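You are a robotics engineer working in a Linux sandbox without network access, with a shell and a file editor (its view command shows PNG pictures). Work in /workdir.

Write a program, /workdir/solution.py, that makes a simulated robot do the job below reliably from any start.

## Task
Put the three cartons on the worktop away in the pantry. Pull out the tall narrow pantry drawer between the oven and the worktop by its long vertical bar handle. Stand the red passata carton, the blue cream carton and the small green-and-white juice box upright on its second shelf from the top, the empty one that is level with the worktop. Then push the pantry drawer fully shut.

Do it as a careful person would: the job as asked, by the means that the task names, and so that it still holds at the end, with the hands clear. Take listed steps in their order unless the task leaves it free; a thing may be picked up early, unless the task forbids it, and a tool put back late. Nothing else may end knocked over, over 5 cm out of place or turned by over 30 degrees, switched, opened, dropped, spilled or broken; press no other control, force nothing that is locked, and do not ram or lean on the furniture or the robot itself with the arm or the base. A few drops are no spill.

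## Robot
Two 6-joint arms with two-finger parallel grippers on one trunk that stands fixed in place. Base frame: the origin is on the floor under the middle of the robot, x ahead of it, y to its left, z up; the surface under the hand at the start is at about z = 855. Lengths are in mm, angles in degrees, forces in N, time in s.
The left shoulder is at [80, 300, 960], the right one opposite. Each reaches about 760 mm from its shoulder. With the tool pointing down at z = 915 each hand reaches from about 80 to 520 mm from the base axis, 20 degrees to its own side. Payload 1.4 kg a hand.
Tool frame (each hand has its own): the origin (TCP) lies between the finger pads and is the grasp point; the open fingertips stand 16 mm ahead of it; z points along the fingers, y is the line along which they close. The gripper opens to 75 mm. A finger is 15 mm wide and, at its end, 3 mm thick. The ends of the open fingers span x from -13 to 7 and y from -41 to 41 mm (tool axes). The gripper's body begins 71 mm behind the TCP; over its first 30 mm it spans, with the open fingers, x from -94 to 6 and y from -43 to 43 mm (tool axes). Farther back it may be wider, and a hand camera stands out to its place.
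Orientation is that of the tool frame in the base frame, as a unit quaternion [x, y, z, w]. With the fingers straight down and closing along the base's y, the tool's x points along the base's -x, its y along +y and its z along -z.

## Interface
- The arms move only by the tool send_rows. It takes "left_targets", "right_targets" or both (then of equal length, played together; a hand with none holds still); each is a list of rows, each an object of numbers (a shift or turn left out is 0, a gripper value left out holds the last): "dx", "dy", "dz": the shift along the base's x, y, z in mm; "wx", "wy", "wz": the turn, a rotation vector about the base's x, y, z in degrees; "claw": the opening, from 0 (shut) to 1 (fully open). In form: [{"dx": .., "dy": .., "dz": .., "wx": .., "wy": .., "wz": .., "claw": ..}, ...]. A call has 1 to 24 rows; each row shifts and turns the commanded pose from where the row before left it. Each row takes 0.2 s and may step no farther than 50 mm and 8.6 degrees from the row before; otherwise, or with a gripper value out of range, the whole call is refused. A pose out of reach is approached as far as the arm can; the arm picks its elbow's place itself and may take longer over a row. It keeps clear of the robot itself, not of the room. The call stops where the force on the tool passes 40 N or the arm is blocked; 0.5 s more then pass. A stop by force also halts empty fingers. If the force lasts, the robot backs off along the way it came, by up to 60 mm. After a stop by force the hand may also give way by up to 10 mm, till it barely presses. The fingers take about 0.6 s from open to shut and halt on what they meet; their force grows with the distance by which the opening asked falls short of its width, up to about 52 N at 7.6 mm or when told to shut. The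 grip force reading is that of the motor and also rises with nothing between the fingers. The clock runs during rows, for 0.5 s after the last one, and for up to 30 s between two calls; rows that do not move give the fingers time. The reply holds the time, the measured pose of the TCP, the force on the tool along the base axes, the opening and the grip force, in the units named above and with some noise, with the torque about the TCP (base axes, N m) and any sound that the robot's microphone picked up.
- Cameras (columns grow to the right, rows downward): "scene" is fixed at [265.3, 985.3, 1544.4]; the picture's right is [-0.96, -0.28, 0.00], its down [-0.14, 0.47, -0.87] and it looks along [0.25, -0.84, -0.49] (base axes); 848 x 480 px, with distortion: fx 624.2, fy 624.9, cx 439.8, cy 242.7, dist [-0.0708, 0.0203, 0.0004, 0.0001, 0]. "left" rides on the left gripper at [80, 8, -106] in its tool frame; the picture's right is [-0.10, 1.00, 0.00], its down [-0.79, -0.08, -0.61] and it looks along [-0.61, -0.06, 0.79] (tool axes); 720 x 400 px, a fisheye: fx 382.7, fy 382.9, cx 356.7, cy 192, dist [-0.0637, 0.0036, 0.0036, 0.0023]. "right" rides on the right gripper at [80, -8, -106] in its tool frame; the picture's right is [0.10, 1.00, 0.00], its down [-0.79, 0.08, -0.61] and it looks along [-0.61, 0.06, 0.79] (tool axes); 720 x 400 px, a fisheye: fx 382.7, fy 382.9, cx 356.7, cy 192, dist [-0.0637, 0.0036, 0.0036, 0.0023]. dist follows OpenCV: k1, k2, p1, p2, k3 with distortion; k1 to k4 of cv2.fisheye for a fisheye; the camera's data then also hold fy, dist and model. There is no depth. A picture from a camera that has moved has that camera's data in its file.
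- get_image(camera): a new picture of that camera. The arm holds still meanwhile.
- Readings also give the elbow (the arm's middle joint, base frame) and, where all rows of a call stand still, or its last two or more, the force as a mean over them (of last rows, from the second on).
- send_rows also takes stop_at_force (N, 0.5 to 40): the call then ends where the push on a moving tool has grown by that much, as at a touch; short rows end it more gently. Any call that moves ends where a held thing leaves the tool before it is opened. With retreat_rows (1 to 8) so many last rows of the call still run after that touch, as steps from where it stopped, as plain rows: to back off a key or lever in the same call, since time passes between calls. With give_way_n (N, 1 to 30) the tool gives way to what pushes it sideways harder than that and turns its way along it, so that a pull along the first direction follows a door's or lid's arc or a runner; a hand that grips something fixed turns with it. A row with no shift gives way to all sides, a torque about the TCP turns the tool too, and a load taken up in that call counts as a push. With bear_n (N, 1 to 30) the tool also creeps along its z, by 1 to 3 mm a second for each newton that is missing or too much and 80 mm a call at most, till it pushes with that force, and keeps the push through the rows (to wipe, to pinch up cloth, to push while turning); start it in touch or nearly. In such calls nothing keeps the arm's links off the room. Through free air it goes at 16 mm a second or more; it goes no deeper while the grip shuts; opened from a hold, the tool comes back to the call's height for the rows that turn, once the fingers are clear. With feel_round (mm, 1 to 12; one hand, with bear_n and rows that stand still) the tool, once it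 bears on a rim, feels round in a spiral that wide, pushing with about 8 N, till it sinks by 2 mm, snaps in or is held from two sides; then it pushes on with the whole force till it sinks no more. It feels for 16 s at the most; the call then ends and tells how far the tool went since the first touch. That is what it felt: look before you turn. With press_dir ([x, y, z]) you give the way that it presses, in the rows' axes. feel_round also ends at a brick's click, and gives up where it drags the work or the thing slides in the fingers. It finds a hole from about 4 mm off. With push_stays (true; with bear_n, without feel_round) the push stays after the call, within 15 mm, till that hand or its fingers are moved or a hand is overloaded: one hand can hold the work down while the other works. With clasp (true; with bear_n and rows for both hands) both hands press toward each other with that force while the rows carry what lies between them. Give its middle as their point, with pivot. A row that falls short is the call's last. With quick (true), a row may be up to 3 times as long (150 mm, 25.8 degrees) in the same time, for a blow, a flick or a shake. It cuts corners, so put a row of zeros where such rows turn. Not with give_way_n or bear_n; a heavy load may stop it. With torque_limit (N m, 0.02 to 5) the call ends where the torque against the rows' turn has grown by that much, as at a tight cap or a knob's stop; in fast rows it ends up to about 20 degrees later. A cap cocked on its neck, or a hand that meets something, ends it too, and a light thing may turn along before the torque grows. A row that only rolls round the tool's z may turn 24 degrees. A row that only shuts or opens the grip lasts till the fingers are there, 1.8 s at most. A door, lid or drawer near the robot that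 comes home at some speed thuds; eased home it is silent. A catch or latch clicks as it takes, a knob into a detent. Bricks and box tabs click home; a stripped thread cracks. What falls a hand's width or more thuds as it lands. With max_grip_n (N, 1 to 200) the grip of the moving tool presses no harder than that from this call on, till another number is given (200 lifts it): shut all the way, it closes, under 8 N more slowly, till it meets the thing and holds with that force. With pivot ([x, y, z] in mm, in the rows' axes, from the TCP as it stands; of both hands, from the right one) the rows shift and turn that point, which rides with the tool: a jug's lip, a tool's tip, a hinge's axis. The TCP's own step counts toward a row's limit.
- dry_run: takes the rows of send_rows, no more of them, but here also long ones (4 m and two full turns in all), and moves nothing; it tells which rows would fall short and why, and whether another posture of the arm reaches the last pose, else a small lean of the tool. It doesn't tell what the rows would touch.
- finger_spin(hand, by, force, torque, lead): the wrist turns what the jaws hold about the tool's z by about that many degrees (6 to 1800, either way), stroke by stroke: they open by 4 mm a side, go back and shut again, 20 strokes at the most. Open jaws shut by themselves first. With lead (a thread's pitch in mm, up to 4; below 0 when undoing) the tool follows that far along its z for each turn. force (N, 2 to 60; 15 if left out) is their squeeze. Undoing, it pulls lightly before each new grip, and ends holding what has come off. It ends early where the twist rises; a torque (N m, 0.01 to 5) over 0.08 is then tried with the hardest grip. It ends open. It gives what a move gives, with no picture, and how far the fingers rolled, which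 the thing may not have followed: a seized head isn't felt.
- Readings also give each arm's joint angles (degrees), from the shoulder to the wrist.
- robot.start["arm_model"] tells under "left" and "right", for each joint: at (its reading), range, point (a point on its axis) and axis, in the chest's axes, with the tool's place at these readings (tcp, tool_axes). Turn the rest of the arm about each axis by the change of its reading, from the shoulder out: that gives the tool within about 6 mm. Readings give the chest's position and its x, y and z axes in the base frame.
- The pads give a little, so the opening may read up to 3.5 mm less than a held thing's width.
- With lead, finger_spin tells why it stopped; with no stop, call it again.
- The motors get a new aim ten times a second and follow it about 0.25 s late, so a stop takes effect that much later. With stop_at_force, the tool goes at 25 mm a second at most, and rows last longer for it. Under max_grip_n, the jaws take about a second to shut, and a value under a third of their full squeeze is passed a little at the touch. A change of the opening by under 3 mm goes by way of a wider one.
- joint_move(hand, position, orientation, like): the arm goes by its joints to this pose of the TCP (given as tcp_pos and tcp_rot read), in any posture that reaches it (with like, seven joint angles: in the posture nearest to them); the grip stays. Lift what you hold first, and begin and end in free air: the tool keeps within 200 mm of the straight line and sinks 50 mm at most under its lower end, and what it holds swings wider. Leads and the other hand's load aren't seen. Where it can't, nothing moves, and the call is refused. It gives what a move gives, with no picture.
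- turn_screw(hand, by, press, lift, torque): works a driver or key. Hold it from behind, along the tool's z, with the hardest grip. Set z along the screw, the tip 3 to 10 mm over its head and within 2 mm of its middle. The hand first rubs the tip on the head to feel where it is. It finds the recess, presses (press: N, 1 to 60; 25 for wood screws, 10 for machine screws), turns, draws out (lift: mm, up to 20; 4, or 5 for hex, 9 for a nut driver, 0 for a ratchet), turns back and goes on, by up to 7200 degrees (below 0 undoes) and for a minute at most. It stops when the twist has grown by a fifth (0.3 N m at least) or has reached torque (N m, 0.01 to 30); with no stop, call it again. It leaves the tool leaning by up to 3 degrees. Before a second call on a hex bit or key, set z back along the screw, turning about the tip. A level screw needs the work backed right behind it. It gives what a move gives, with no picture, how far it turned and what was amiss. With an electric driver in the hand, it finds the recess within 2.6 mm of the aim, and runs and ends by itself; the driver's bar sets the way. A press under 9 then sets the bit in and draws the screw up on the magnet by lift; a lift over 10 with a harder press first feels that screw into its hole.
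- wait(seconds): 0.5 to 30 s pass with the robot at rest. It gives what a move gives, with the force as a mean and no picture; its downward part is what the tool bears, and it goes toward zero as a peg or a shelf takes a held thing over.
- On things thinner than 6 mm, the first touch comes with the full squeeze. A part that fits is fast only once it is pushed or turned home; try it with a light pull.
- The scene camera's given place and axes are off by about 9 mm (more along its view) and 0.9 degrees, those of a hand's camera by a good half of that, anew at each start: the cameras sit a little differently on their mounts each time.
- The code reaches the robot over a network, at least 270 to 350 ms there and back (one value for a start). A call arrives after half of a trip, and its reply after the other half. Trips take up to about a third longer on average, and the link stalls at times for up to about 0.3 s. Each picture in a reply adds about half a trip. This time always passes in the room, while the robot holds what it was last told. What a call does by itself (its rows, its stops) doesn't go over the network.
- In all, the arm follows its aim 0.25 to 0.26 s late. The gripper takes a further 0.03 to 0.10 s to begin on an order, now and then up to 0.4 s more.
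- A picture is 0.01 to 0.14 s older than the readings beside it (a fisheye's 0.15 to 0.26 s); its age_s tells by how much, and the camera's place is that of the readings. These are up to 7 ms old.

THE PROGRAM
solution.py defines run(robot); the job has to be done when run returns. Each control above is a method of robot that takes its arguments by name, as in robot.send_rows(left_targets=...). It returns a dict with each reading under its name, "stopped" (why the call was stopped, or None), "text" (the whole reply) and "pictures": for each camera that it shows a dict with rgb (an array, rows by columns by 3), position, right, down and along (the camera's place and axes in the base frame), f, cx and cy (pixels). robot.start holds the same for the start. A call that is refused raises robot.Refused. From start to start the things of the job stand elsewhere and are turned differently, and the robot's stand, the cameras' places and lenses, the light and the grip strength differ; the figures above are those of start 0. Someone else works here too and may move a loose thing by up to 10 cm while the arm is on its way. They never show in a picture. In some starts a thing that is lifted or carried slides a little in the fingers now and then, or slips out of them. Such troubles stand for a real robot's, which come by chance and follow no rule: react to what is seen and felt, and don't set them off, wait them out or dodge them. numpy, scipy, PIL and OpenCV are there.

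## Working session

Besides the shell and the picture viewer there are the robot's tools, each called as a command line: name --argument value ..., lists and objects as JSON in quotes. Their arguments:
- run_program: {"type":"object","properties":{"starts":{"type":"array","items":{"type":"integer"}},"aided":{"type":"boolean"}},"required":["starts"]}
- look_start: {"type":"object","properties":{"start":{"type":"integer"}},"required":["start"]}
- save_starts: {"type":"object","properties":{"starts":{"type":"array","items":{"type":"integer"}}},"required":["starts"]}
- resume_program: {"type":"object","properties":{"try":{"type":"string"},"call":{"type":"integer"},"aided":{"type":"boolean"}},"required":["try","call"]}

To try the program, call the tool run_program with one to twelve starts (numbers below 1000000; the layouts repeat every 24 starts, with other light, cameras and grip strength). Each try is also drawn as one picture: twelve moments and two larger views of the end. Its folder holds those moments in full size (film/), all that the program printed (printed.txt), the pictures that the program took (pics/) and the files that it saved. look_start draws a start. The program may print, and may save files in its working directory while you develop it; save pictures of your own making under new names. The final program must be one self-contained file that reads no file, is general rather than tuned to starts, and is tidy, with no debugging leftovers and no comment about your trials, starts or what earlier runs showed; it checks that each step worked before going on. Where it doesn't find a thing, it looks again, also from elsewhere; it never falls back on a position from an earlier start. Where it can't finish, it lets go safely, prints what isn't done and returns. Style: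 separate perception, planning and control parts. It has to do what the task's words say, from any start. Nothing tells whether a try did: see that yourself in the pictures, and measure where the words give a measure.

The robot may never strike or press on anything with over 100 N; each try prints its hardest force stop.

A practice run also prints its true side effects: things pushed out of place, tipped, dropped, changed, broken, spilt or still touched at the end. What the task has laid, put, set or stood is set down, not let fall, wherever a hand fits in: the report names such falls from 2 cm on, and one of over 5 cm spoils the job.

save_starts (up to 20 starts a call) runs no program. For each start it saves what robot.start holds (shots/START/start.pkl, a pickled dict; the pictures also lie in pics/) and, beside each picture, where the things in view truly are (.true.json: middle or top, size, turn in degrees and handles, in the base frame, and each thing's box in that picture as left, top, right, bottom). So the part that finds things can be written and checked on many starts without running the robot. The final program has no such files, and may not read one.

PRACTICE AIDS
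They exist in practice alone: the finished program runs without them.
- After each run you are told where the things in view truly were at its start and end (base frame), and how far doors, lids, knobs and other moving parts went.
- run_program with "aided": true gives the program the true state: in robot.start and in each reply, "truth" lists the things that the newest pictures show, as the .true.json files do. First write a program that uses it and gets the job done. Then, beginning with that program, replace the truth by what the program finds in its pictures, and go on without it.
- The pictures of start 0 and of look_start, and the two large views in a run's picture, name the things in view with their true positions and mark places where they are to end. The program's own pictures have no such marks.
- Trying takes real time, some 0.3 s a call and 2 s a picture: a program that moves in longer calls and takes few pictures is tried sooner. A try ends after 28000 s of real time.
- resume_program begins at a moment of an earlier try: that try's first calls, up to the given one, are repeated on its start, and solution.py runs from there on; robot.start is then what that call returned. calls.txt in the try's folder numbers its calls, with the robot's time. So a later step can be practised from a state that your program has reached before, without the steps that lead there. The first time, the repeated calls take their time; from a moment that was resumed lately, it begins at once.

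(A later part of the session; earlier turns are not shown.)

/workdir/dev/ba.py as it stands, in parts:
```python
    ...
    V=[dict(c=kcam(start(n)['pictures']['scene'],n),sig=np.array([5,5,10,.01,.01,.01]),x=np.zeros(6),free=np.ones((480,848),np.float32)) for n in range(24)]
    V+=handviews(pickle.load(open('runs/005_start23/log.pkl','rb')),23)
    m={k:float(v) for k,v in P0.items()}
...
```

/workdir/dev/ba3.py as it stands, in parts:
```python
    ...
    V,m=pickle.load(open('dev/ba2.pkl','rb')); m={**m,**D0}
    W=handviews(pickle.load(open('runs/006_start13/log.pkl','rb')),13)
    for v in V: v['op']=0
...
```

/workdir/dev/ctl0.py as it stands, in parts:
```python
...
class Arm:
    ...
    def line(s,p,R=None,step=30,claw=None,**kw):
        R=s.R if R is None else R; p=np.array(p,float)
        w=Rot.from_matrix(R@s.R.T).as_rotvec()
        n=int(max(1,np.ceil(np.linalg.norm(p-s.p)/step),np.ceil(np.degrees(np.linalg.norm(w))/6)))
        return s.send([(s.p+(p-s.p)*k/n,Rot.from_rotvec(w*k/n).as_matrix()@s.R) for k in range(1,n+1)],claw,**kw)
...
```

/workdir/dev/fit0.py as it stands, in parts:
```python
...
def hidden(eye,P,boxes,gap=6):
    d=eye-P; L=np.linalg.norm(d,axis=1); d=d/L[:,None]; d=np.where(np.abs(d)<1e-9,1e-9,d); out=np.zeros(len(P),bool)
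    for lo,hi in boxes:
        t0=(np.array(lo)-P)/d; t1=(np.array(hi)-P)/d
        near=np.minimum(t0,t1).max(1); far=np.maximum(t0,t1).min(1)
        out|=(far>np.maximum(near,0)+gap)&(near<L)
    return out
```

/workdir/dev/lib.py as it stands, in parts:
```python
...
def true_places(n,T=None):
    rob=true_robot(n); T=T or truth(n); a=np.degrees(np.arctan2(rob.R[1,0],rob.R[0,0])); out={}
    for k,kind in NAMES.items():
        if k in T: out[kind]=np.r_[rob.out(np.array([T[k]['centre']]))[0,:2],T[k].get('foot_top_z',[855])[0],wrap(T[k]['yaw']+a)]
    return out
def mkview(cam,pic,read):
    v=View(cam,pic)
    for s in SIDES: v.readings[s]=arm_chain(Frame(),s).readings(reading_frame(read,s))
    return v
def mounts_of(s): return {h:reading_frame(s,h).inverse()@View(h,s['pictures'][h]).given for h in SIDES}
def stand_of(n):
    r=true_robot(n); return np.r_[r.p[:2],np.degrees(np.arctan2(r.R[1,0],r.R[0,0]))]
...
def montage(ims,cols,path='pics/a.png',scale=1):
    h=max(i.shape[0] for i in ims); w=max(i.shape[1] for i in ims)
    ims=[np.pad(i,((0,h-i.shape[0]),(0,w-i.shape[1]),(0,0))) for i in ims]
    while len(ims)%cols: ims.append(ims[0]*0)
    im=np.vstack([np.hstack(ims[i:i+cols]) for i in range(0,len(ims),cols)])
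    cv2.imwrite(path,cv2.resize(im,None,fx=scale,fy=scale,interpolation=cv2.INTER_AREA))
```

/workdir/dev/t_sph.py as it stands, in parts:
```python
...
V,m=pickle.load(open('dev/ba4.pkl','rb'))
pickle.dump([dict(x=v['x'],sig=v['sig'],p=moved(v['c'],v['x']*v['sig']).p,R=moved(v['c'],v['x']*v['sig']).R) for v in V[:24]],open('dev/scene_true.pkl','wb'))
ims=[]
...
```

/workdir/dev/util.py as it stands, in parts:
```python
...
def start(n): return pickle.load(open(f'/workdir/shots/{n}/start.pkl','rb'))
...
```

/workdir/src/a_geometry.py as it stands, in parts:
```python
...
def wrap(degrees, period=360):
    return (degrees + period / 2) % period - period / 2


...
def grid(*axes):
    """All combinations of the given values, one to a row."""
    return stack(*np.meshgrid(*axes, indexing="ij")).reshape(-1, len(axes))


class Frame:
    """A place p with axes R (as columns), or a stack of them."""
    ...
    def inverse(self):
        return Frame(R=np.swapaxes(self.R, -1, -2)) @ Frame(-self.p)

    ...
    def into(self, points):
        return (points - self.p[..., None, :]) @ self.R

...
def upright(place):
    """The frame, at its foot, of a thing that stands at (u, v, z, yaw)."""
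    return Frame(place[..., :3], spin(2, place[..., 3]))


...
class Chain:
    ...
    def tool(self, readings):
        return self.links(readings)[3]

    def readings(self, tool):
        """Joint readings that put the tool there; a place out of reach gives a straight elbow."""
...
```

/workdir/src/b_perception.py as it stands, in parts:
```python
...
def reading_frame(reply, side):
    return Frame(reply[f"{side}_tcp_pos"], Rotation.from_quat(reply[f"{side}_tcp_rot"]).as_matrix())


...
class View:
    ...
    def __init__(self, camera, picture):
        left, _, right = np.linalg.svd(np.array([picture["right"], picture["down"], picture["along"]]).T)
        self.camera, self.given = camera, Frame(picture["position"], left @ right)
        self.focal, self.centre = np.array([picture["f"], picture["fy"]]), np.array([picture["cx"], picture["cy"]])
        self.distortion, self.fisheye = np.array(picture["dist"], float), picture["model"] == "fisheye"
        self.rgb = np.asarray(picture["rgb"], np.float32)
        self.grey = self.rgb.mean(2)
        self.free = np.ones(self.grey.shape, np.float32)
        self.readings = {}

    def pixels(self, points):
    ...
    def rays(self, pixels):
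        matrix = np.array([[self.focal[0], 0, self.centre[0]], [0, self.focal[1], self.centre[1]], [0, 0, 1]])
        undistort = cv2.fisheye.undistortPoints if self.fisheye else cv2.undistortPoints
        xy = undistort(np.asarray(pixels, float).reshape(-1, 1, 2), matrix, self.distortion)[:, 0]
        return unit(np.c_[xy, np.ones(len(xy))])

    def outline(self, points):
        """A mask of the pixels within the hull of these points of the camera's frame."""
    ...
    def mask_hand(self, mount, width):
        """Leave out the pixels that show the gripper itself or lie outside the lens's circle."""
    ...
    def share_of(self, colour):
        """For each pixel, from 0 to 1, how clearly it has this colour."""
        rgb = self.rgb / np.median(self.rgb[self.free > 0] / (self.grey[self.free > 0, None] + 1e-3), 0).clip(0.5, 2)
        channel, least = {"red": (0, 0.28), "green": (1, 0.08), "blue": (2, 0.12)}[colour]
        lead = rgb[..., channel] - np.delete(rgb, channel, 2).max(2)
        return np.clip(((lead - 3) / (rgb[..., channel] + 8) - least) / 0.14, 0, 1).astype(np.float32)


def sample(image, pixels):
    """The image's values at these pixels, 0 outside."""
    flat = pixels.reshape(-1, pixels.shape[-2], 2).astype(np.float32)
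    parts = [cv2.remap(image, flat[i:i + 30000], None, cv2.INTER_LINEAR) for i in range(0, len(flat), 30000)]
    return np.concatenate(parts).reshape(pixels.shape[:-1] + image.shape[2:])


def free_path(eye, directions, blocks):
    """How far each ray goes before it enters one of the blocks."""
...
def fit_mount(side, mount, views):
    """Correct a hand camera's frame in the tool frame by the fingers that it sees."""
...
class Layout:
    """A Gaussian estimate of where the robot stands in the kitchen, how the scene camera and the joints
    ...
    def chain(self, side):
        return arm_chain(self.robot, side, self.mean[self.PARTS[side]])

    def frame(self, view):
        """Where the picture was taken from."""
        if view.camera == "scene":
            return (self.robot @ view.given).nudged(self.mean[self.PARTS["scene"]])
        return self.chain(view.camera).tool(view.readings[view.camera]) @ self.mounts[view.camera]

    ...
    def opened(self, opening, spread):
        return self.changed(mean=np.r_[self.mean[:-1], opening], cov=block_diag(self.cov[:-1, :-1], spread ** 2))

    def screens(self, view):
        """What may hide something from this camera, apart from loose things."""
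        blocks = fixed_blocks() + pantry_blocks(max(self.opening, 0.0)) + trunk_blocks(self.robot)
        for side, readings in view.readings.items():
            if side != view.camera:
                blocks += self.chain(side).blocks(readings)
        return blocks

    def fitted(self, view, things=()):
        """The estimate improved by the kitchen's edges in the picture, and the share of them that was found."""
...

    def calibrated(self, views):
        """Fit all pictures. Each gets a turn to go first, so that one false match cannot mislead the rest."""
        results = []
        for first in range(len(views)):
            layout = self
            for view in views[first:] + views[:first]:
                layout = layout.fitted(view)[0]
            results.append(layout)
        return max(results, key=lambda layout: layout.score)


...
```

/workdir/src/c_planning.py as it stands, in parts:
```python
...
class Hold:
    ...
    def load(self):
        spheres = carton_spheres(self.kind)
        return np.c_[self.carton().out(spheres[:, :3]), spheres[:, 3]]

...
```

```bash
cd /workdir && cat >> src/b_perception.py <<'EOF'
# ---- coloured patches: where the cartons are

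# Parts of the printed faces that lack the carton's colour: (half width, low, high, share of the colour left).
PRINTS = {PASSATA: [(32, 70, 85, 0.55), (18, 98, 106, 0.7)],
          CREAM: [(23, 84, 109, 0.05), (18, 55, 76, 0.6), (15, 12, 43, 0.1)],
          JUICE: [(19, 70, 93, 0.1), (16, 52, 60, 0.55), (13, 7, 33, 0.1)]}


@cache
def colour_patches(kind, size):
    """Rows (centre, normal, area, share of the thing's own colour) that tile its surface."""
    rows = []

    def cells(low, high):
        borders = np.linspace(low, high, int(np.ceil((high - low) / size)) + 1)
        return (borders[1:] + borders[:-1]) / 2, borders[1] - borders[0]

    def tube(low, high, radius_low, radius_high):
        (angles, arc), (zs, rise) = cells(0, 2 * np.pi * radius_high), cells(low, high)
        for angle, z in grid(angles / radius_high, zs):
            radius, out = np.interp(z, (low, high), (radius_low, radius_high)), (np.cos(angle), np.sin(angle), 0)
            rows.append([radius * out[0], radius * out[1], z, *out, arc * rise * radius / radius_high, 1])

    def top(half_x, half_y, z, covers):
        (xs, dx), (ys, dy) = cells(-half_x, half_x), cells(-half_y, half_y)
        rows.extend([x, y, z, 0, 0, 1, dx * dy, 1] for x, y in grid(xs, ys) if covers(np.hypot(x, y)))

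    if kind is CUP:
        tube(0, kind.height, 27, kind.half_x)
        top(kind.half_x, kind.half_y, kind.height, lambda r: r < kind.half_x)
        return np.array(rows)
    top(kind.half_x, kind.half_y, kind.height, lambda r: r > 18)
    if kind is not JUICE:
        tube(kind.height + 5, kind.height + LID_HEIGHT, LID_RADIUS, LID_RADIUS)
        top(LID_RADIUS, LID_RADIUS, kind.height + LID_HEIGHT, lambda r: r < LID_RADIUS)
    (xs, dx), (ys, dy), (zs, dz) = cells(-kind.half_x, kind.half_x), cells(-kind.half_y, kind.half_y), cells(0, kind.height)
    band, rise = cells(kind.height - 13, kind.height)
    for sign in (1, -1):
        for x, z in grid(xs, zs):
            share = min([1] + [left for half, low, high, left in PRINTS[kind] if abs(x) < half and low < z < high])
            rows.append([x, sign * kind.half_y, z, 0, sign, 0, dx * dz, share])
        end = sign * kind.half_x
        rows.extend([end, y, z, sign, 0, 0, dy * rise, 1] for y, z in grid(ys, band))
        rows.extend([end, y, kind.height - 17, sign, 0, 0, dy * 8, 1] for y in ys if abs(y) < kind.half_y * 0.4)
        rows.extend([end, y, z, sign, 0, 0, 2 * dz, 0.6] for y, z in grid((1 - kind.half_y, kind.half_y - 1), zs[:-2]))
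    return np.array(rows)


def corners(kind):
    body = grid((-kind.half_x, kind.half_x), (-kind.half_y, kind.half_y), (0, kind.height))
    lid = grid((-LID_RADIUS, LID_RADIUS), (-LID_RADIUS, LID_RADIUS), [kind.height + LID_HEIGHT])
    return body if kind is CUP else np.r_[body, lid]


@dataclass
class Sighting:
    """A fit of a thing: its place and spread, the pixels it explains, the share of its colour that was found
    where it should be, and the share of it that was not hidden."""
    place: np.ndarray
    spread: np.ndarray
    pixels: float
    match: float
    shown: float

    @property
    def usable(self):
        return self.match > 0.5 and self.shown > 0.3 and self.pixels > 60

    @property
    def sure(self):
        return self.match > 0.6 and self.shown > 0.6 and self.pixels > 120


class Finder:
    """Lays models of things on the colours of one picture."""

    def __init__(self, view, frame, screens):
        self.view, self.frame = view, frame
        height, width = view.grey.shape
        pixels = grid(np.arange(0, height, 4) + 1.5, np.arange(0, width, 4) + 1.5)[:, ::-1]
        depth = free_path(frame.p, view.rays(pixels) @ frame.R.T, screens).reshape(height // 4, width // 4)
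        self.depth = cv2.resize(depth.astype(np.float32), (width, height), interpolation=cv2.INTER_NEAREST) * view.free

    def without(self, kind, frame):
        """A finder that leaves out the pixels of a thing at this frame."""
        finder = copy.copy(self)
        finder.depth = self.depth * ~self.view.outline(self.frame.into(frame.out(corners(kind))))
        return finder

    def compare(self, kind, frames, colour, size):
        """For each frame: the pixels explained, those in sight that could be, and those if nothing were hidden."""
        patches = colour_patches(kind, size)
        local = self.frame.inverse() @ frames
        points, share = local.out(patches[:, :3]), patches[:, 7]
        distance = np.linalg.norm(points, axis=-1)
        facing = np.maximum(-(points * (patches[:, 3:6] @ np.swapaxes(local.R, -1, -2))).sum(-1), 0)
        area = patches[:, 6] * facing / distance ** 3 * self.view.focal.prod()
        pixels = self.view.pixels(points)
        shown = area * (sample(self.depth, pixels) > distance - 25)
        return (shown * share * (2 * sample(colour, pixels) - share)).sum(-1), shown @ share ** 2, area @ share ** 2

    def refine(self, kind, frames_of, guess, spread, prior=lambda x: 0.0):
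        """Search round a guess for the parameters x at which the thing at frames_of(x) fits best."""
        rng = np.random.default_rng(0)
        scale = self.view.focal[0] / np.linalg.norm(frames_of(guess).p + [0, 0, 60] - self.frame.p)
        size = 4 if scale > 1.2 else 6
        colour = cv2.GaussianBlur(self.view.share_of(kind.colour), (0, 0), max(0.6, 0.35 * size * scale))
        mean, cov = guess, np.diag(np.square(spread))
        whole = max(self.compare(kind, frames_of(guess[None]), colour, size)[2][0], 1.0)
        for _ in range(9):
            xs = np.vstack([mean, rng.multivariate_normal(mean, cov, 110)])
            score = 100 * self.compare(kind, frames_of(xs), colour, size)[0] / whole - prior(xs)
            best = xs[np.argsort(-score)[:16]]
            cov = 0.75 * (best - mean).T @ (best - mean) / len(best) + 0.25 * cov
            mean = best[:8].mean(0)
        found, shown, whole = np.ravel(self.compare(kind, frames_of(mean[None]), colour, size))
        return Sighting(mean, np.sqrt(np.diag(cov)), found, found / (shown + 1), shown / (whole + 1))

    def standing(self, kind, guess, spread):
        """Fit a thing that stands near the guessed place."""
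        def prior(places):
            return (((places - guess) / (2 * spread)) ** 2).sum(1) + ((places[:, 2] - guess[2]) / 3) ** 2

        sighting = self.refine(kind, upright, guess, spread, prior)
        distance = np.linalg.norm(sighting.place[:3] - self.frame.p)
        blur = distance / self.view.focal[0] / max(sighting.shown, 0.1)
        sighting.spread = np.hypot(sighting.spread, np.array([3, 3, 3, 4]) * blur + 1.5)
        sighting.place[2] = guess[2]
        return sighting

    def search(self, kind, spots):
        """The best fit of a thing that stands on any of the spots (u, v, z), or None."""
        colour = self.view.share_of(kind.colour) * (self.depth > 0)
        spine = grid([0], [0], np.arange(15, kind.height + 10, 12))
        near = sample(cv2.dilate(colour, np.ones((7, 7), np.uint8)), self.view.pixels(self.frame.into(spots[:, None] + spine)))
        spots = spots[(near > 0.5).any(1)]
        if not len(spots):
            return None
        yaws = [0] if kind is CUP else np.arange(0, 180, 22.5)
        places = np.c_[np.repeat(spots, len(yaws), 0), np.tile(yaws, len(spots))]
        score = self.compare(kind, upright(places), cv2.GaussianBlur(colour, (0, 0), 2), 12)[0]
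        sightings = []
        while len(sightings) < 4 and score.max() > max([0] + [0.3 * seen.pixels for seen in sightings]):
            guess = places[np.argmax(score)]
            sightings.append(self.standing(kind, guess, np.array([8, 8, 2, 12])))
            score[(np.linalg.norm(places[:, :2] - guess[:2], axis=1) < 25)
                  & (np.abs(wrap(places[:, 3] - guess[3], 180)) < 30)] = -np.inf
        return max((seen for seen in sightings if seen.usable), key=lambda seen: seen.pixels, default=None)


WORKTOP_SPOTS = grid(np.arange(WALL + 20, WORKTOP_FRONT, 12), np.arange(185, 960, 12), [WORKTOP])


def find_things(finder, kinds, known):
    """Sightings of these things on the worktop. Red shows on the cup, the passata and the others' prints,
    so the blue and the green carton go first, and then the red thing that explains more."""
    sightings = {}
    for group in ([CREAM], [JUICE], [PASSATA, CUP], [PASSATA, CUP]):
        rest = finder
        for kind, place in known.items():
            if kind not in group and (kind.colour != "red" or kind not in kinds) and kind not in sightings:
                rest = rest.without(kind, upright(place))
        for kind, seen in sightings.items():
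            rest = rest.without(kind, upright(seen.place))
        found = {kind: rest.search(kind, WORKTOP_SPOTS) for kind in group if kind in kinds and kind not in sightings}
        found = {kind: seen for kind, seen in found.items() if seen}
        if found:
            kind = max(found, key=lambda kind: found[kind].pixels)
            sightings[kind] = found[kind]
    return sightings


EOF
python3 - <<'EOF'
s=open('/workdir/src/b_perception.py').read()
s=s.replace('''        rgb = self.rgb / np.median(self.rgb[self.free > 0] / (self.grey[self.free > 0, None] + 1e-3), 0).clip(0.5, 2)
''','''        rgb = self.rgb / self.cast
''').replace('''        self.readings = {}
''','''        self.cast = np.median((self.rgb[::4, ::4] + 1) / (self.grey[::4, ::4, None] + 1), (0, 1))
        self.readings = {}
''')
open('/workdir/src/b_perception.py','w').write(s)
EOF
cat >> dev/lib.py <<'EOF'
def draw_box(im,v,frame,kind,F,col=(0,255,255)):
    uv=v.pixels(frame.into(F.out(corners(kind)[:8])))
    for i in range(8):
        for k in (1,2,4):
            if i&k and min(uv[i,0],uv[i^k,0])>-5000: cv2.line(im,tuple((uv[i]*8).astype(int)),tuple((uv[i^k]*8).astype(int)),col,1,cv2.LINE_AA,3)
def report(si,tp):
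    out=''
    for k in (*CARTONS,CUP):
        if k in si:
            s=si[k]; e=s.place-tp[k] if k in tp else s.place; e[3]=wrap(e[3],180)*(k is not CUP)
            out+=f' | {k.name[:4]} {e[0]:4.0f}{e[1]:4.0f}{e[3]:4.0f} sd{s.spread[:2].max():3.0f}{s.spread[3]:3.0f} m{s.match:.2f} s{s.shown:.2f} {s.pixels:5.0f}'
        else: out+=f' | {k.name[:4]} '+'-'*36
    return out
EOF
cat > dev/t_cart.py <<'EOF'
from lib import *
ST=pickle.load(open('dev/scene_true.pkl','rb'))
for n in map(int,sys.argv[1:]):
    s=start(n); t=time.time(); v=mkview('scene',s['pictures']['scene'],s); L=Layout(stand_of(n),mounts_of(s))
    f=Frame(ST[n]['p'],ST[n]['R']); si=find_things(Finder(v,f,L.screens(v)),(*CARTONS,CUP),{})
    print('%2d'%n,report(si,true_places(n)),'%.1fs'%(time.time()-t),flush=True)
EOF
cat > dev/t_hand.py <<'EOF'
from lib import *
for n,path in ((23,'runs/005_start23/log.pkl'),(13,'runs/006_start13/log.pkl'))[int(sys.argv[1]):][:1]:
    log=pickle.load(open(path,'rb')); s=start(n); M=mounts_of(s); v=mkview('scene',s['pictures']['scene'],s)
    L=Layout(stand_of(n)+[10,-8,.5],M).fitted(v)[0]
    for h in SIDES:
        E=[e for e in log if e['cam']==h and e['tag']!='open']
        if not E: continue
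        V=[mkview(h,e['pic'],e['read']) for e in E]; t=time.time()
        print('mount spread',np.std([(reading_frame(e['read'],h).inverse()@v.given).p for e,v in zip(E,V)],0)*10)
        sub=V[::4][:5]; m0=reading_frame(E[0]['read'],h).inverse()@V[0].given; M[h]=fit_mount(h,m0,sub); print(h,M[h].p,time.time()-t)
        for v in V: v.mask_hand(M[h],75)
        L=L.calibrated(sub); print(h,'calibrated',L.mean[:3]-stand_of(n),L.mean[L.PARTS[h]],np.sqrt(np.diag(L.cov))[L.PARTS[h]],L.score,time.time()-t)
        for v in V:
            L2,found=L.fitted(v); a,b=L.chain(h).tool(v.readings[h]),L2.chain(h).tool(v.readings[h]); L=L2; t=time.time()
            si=find_things(Finder(v,L.frame(v),L.screens(v)),(*CARTONS,CUP),{})
            print('%.2f'%found,'%4.1f %.1f'%(np.linalg.norm(b.p-a.p),np.degrees(Rotation.from_matrix(a.R.T@b.R).magnitude())),report(si,true_places(n)),'%.1fs'%(time.time()-t),flush=True)
    E=[e for e in log if e['tag']=='open']
    if E: L=L.opened(420,10)
    for e in E:
        v=mkview(e['cam'],e['pic'],e['read']); h='right'
        if e['cam']!='scene': v.mask_hand(M[h],75)
        L2,found=L.fitted(v); a,b=L.chain(h).tool(v.readings[h]),L2.chain(h).tool(v.readings[h]); L=L2
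        print('%.2f'%found,b.p-a.p,'%.1f'%np.degrees(Rotation.from_matrix(a.R.T@b.R).magnitude()),'op %.1f'%L.opening,L.mean[L.PARTS[h]])
EOF
(python3 dev/t_cart.py $(seq 0 23) > /tmp/a.txt 2>&1 & python3 dev/t_hand.py 1 > /tmp/b.txt 2>&1; wait); cat /tmp/a.txt /tmp/b.txt
```

```text
 0  | pass   -2   1  -0 sd  9 12 m0.62 s0.80   655 | crea ------------------------------------ | juic ------------------------------------ | cup   -7   3  -0 sd 10 13 m0.55 s1.00   735 4.1s
 1  | pass    0  -1   4 sd  8 11 m0.81 s0.85  1582 | crea   -2   2  -6 sd  8 10 m0.74 s1.00   517 | juic ------------------------------------ | cup   -4   0  -0 sd 19 24 m0.94 s0.36   874 4.3s
 2  | pass ------------------------------------ | crea   -2  -4 -45 sd 11 14 m0.58 s1.00   180 | juic ------------------------------------ | cup   -2  -0  -0 sd 10 13 m0.86 s1.00  1064 3.8s
 3  | pass   -0   0  -1 sd 11 14 m0.75 s0.81   732 | crea    0  -1  -0 sd  9 11 m0.51 s1.00   387 | juic ------------------------------------ | cup -495 679   0 sd  9 12 m0.85 s1.00  1416 3.8s
 4  | pass   -2   0 -14 sd  8 10 m0.70 s0.99   423 | crea   -0   2  53 sd  8 10 m0.60 s1.00   430 | juic ------------------------------------ | cup   -0   8   0 sd 20 27 m0.93 s0.31   818 3.0s
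 5  | pass   -3   0   8 sd 11 14 m0.74 s0.86   307 | crea   -2   1 -86 sd 10 12 m0.52 s1.00   212 | juic ------------------------------------ | cup -535 544  -0 sd 11 14 m0.91 s1.00   981 3.2s
 6  | pass   -3   2   2 sd 10 13 m0.76 s0.94   743 | crea   -2   1  11 sd 11 14 m0.62 s1.00   180 | juic ------------------------------------ | cup -495 605  -0 sd 12 16 m0.85 s0.92   761 3.7s
 7  | pass   -4   3   2 sd 10 13 m0.77 s1.00   757 | crea ------------------------------------ | juic ------------------------------------ | cup -497 639  -0 sd 12 15 m0.85 s1.00   803 4.1s
 8  | pass   -1  -1  -1 sd  8 10 m0.85 s1.00  1511 | crea   -1  -1  -1 sd  8 10 m0.61 s1.00   658 | juic ------------------------------------ | cup -601 547  -0 sd 11 15 m0.93 s0.61  1416 4.2s
 9  | pass   -1  -2  13 sd  8 10 m0.72 s1.00   458 | crea   -1   1   2 sd  8 10 m0.55 s1.00   600 | juic ------------------------------------ | cup -497 589  -0 sd  9 12 m0.92 s0.87  1809 3.1s
10  | pass   -0  -1   1 sd 12 16 m0.79 s0.72   635 | crea   -2   0   0 sd 10 12 m0.51 s1.00   322 | juic ------------------------------------ | cup -580 543  -0 sd 10 13 m0.85 s1.00  1041 3.8s
11  | pass   -3   1   3 sd  9 11 m0.59 s1.00   405 | crea   -2   2  -1 sd  9 12 m0.62 s1.00   355 | juic ------------------------------------ | cup -496 733  -0 sd 10 12 m0.85 s1.00  1177 2.7s
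12  | pass   -2  -1  -1 sd  9 11 m0.82 s0.94  1192 | crea   -3  -2   1 sd 10 12 m0.56 s0.93   386 | juic ------------------------------------ | cup -612 544  -0 sd 19 24 m0.94 s0.45   697 3.9s
13  | pass ------------------------------------ | crea    1  -0 -80 sd  8 11 m0.60 s1.00   351 | juic ------------------------------------ | cup ------------------------------------ 1.8s
14  | pass ------------------------------------ | crea ------------------------------------ | juic ------------------------------------ | cup -632 542   0 sd 18 24 m0.89 s0.63   480 3.7s
15  | pass   -6   3  -4 sd 10 13 m0.79 s0.98   838 | crea   -0   1  -1 sd 11 14 m0.57 s1.00   135 | juic ------------------------------------ | cup -494 725  -0 sd 14 18 m0.85 s0.80   634 3.8s
16  | pass   -1  -2   2 sd  8 10 m0.84 s1.00  1304 | crea   -1   1  -2 sd  8 10 m0.54 s1.00   656 | juic ------------------------------------ | cup -622 575  -0 sd 22 29 m0.70 s0.30   523 4.0s
17  | pass    0  -1   0 sd  9 12 m0.76 s1.00   974 | crea   -2  -0  -3 sd  8 10 m0.70 s1.00   534 | juic ------------------------------------ | cup ------------------------------------ 3.7s
18  | pass   -4  -2   5 sd  9 11 m0.76 s0.97  1062 | crea ------------------------------------ | juic ------------------------------------ | cup ------------------------------------ 3.9s
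19  | pass   -3  -0   0 sd  8 11 m0.79 s0.97  1272 | crea ------------------------------------ | juic ------------------------------------ | cup   -2   3   0 sd 17 22 m0.92 s0.51   747 3.9s
20  | pass   -2   1 -10 sd 14 18 m0.61 s0.67   166 | crea    0   3 -23 sd 10 13 m0.57 s1.00   182 | juic ------------------------------------ | cup -546 543  -0 sd 11 15 m0.83 s1.00   820 2.9s
21  | pass    1  -3   5 sd 25 33 m0.83 s0.30   339 | crea    1  -2  37 sd  9 11 m0.64 s1.00   307 | juic ------------------------------------ | cup   -1   1  -0 sd  8 11 m0.88 s1.00  1940 3.6s
22  | pass   -2  -1  -1 sd 12 16 m0.77 s0.60   780 | crea   -2   1  -3 sd  9 12 m0.52 s1.00   402 | juic ------------------------------------ | cup -649 545   0 sd 27 35 m0.95 s0.33   443 3.8s
23  | pass   -2  -3   3 sd  8 11 m0.85 s1.00  1400 | crea ------------------------------------ | juic ------------------------------------ | cup -495 462  -0 sd 11 14 m0.91 s0.88  1148 3.9s
mount spread [0. 0. 0.]
left [  82.    10.5 -108.6] 0.03357553482055664
left calibrated [-3.  -4.5  0.1] [-0.  -0.   0.3  1.3 -0.7 -1.3] [0.8 1.2 1.6 1.1 0.9 0.2] 249.75548450687276 0.13713645935058594
0.88  0.2 0.0  | pass -102  86   0 sd 10 13 m0.56 s0.69   183 | crea ------------------------------------ | juic ------------------------------------ | cup ------------------------------------ 3.3s
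mount spread [3.8 4.  4.1]
right [  82.3   -9.3 -111. ] 0.04530477523803711
right calibrated [-5.2 -8.4  0.1] [ 0.3  0.9 -0.4  4.1 -0.8 -2.5] [0.6 0.9 1.  0.6 0.3 0.5] 712.5704199621927 0.670975923538208
0.87  2.3 0.2  | pass   -2   0  -1 sd  4  5 m0.72 s1.00  6614 | crea    0   3  -2 sd 10 13 m0.69 s0.34  1014 | juic ------------------------------------ | cup -560 765  -0 sd 13 17 m0.77 s0.48  1191 4.1s
0.76  1.4 0.2  | pass   -1  -1  -0 sd  4  5 m0.74 s1.00  8626 | crea    0   0  -1 sd  5  6 m0.92 s0.78  3962 | juic ------------------------------------ | cup -499 719  -0 sd  6  7 m0.91 s1.00  5048 4.5s
0.94  1.9 0.2  | pass   -3  -1  -1 sd  5  5 m0.70 s1.00  6599 | crea   -1   5  -6 sd  4  5 m0.62 s1.00  2437 | juic ------------------------------------ | cup ------------------------------------ 3.7s
0.72  1.1 0.2  | pass   -2  -1  -0 sd  5  6 m0.75 s1.00  7463 | crea   -1   0   2 sd  5  6 m0.85 s0.92  3859 | juic ------------------------------------ | cup -497 720   0 sd  6  7 m0.90 s1.00  4872 4.3s
0.70  0.8 0.1  | pass   -2  -1   1 sd  5  6 m0.75 s1.00  6283 | crea   -1  -1   3 sd  5  6 m0.71 s0.94  3018 | juic ------------------------------------ | cup -502 721  -0 sd  6  8 m0.92 s1.00  4661 3.8s
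0.84  0.2 0.0  | pass   -8  -4  -4 sd  6  8 m0.78 s0.70  4133 | crea   -2  -2   4 sd  5  6 m0.73 s1.00  2261 | juic ------------------------------------ | cup -492 717  -0 sd 10 13 m0.91 s0.55  2179 3.5s
0.70  0.3 0.1  | pass   -5  -6   1 sd  5  6 m0.78 s0.93  5535 | crea   -3  -1  -2 sd  5  5 m0.57 s0.98  3034 | juic ------------------------------------ | cup -499 719   0 sd  6  7 m0.91 s1.00  5330 3.8s
0.71  0.8 0.3  | pass   -4  -3  -1 sd  5  6 m0.76 s1.00  5435 | crea    0  -1   3 sd  5  6 m0.74 s1.00  2518 | juic ------------------------------------ | cup -498 719  -0 sd  8 10 m0.93 s0.73  3014 3.5s
0.82  0.6 0.3  | pass   -3  -3   3 sd  8 10 m0.77 s0.53  3202 | crea   -1  -1   3 sd  5  6 m0.73 s1.00  2765 | juic ------------------------------------ | cup ------------------------------------ 2.9s
0.78  0.6 0.1  | pass   -0  -3  -4 sd  6  7 m0.68 s0.76  4177 | crea   -0  -6  54 sd 11 14 m0.55 s0.31   727 | juic ------------------------------------ | cup ------------------------------------ 4.0s
0.93  0.5 0.3  | pass   -4  -2  -3 sd  5  6 m0.75 s1.00  7017 | crea    0   1   0 sd  5  6 m0.83 s0.90  2903 | juic ------------------------------------ | cup -497 720   0 sd  6  8 m0.91 s0.99  4231 3.7s
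0.92  1.0 0.4  | pass   -5  -2  -2 sd  5  6 m0.77 s1.00  6660 | crea    0   1   1 sd  5  6 m0.81 s0.82  2535 | juic ------------------------------------ | cup -498 720  -0 sd  6  8 m0.90 s1.00  4177 3.8s
0.87 [ 0.1 -0.   0.1] 0.0 op 409.3 [ 0.1  0.2  0.3  4.1 -1.  -2.7]
0.87 [-1.9  0.2 -2.9] 0.5 op 411.9 [-0.   0.3  0.7  4.  -0.8 -2.9]
0.84 [-1.6 -0.1 -0.7] 0.5 op 411.9 [-0.2  0.2  0.8  3.9 -0.5 -2.7]
0.76 [-0.4 -0.6 -1.2] 0.3 op 412.6 [-0.4  0.4  0.8  3.9 -0.8 -3. ]
0.86 [ 1.5 -0.7  1. ] 0.4 op 412.8 [-0.3  0.5  0.5  4.  -1.  -3.1]
0.85 [-1.5 -0.5 -0.1] 0.4 op 412.8 [-0.3  0.6  0.4  4.1 -0.7 -3. ]
0.81 [1.1 1.8 1.1] 0.2 op 412.8 [-0.1  0.4  0.4  4.4 -0.8 -3. ]
0.82 [ 0.5 -0.4 -0.7] 0.3 op 412.8 [-0.2  0.5  0.3  4.5 -1.  -3. ]
0.87 [ 0.1 -0.4  0.7] 0.3 op 412.9 [-0.1  0.4  0.3  4.3 -0.9 -3.1]
0.79 [-2.   0.8 -0.3] 0.7 op 412.8 [-0.3  0.3  0.4  4.4 -0.5 -2.8]
0.89 [ 0.3 -1.6 -0.6] 0.3 op 412.9 [-0.3  0.7  0.2  4.4 -0.8 -3. ]
0.79 [1.5 1.2 1.1] 0.4 op 413.0 [-0.1  0.4  0.2  4.7 -0.7 -3.1]
0.84 [-0.3 -0.2 -0.2] 0.2 op 413.0 [-0.1  0.3  0.3  4.6 -0.7 -2.9]
0.79 [-0.1 -0.   0.6] 0.2 op 412.9 [-0.   0.2  0.3  4.6 -0.5 -2.9]
0.83 [ 1.5 -0.1 -1.5] 0.3 op 412.8 [ 0.1  0.3  0.5  4.4 -0.7 -2.9]
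0.86 [-1.2 -0.4  0.9] 0.3 op 412.8 [ 0.   0.3  0.4  4.4 -0.5 -2.9]
0.81 [-0.7  0.8  0.3] 0.3 op 412.8 [-0.1  0.1  0.4  4.5 -0.4 -2.8]
0.90 [ 0.3 -0.1  0.2] 0.0 op 412.8 [-0.   0.2  0.3  4.5 -0.4 -2.7]
0.84 [-0.7 -0.1 -1.5] 0.3 op 412.8 [-0.2  0.3  0.3  4.6 -0.7 -3. ]
0.73 [ 0.3 -0.4  0.1] 0.3 op 412.8 [-0.3  0.3  0.4  4.5 -1.  -3.1]
0.82 [-0.2  1.3  0.8] 0.4 op 412.8 [-0.3  0.1  0.5  4.5 -0.7 -3. ]
0.88 [-0.5 -0.6 -0.7] 0.2 op 412.8 [-0.4  0.3  0.5  4.5 -0.7 -3. ]
0.88 [ 1.8 -1.   0.8] 0.5 op 412.8 [-0.2  0.3  0.3  4.6 -1.  -3.1]
```

```bash
cd /workdir && cat > dev/t_col.py <<'EOF'
from lib import *
ST=pickle.load(open('dev/scene_true.pkl','rb'))
ims=[]
def lead(v,ch):
    rgb=v.rgb/v.cast; return (rgb[...,ch]-np.delete(rgb,ch,2).max(2))/(rgb[...,ch]+8)
for n in (0,2,4,6,8,9,11,13,16,20,22,23):
    s=start(n); v=mkview('scene',s['pictures']['scene'],s); f=Frame(ST[n]['p'],ST[n]['R']); tp=true_places(n); row=[]
    for k,ch in ((JUICE,1),(CREAM,2)):
        c=v.pixels(f.into(tp[k][None,:3]+[0,0,60]))[0]
        cut=lambda im: cv2.resize(cv2.getRectSubPix(im.astype(np.float32),(64,80),tuple(c)),None,fx=2.4,fy=2.4,interpolation=cv2.INTER_NEAREST)
        row+=[np.clip(cut(v.rgb)[...,::-1]*1.3,0,255).astype(np.uint8),cv2.applyColorMap(np.clip(cut(lead(v,ch))/0.5*255,0,255).astype(np.uint8),cv2.COLORMAP_JET)]
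    ims.append(np.hstack(row)); print(n,v.cast*10)
montage(ims,3)
EOF
python3 dev/t_col.py
```

```text
0 [10.2 10.1  9.8]
2 [10.3  9.9  9.8]
4 [10.9 10.1  8.9]
6 [11.1 10.2  8.8]
8 [10.2 10.   9.8]
9 [10.7 10.   9.3]
11 [10.1  9.8 10.2]
13 [10.8  9.9  9.3]
16 [10.7  9.7  9.6]
20 [10.6  9.8  9.7]
22 [10.5  9.7  9.8]
23 [10.5 10.   9.5]
```

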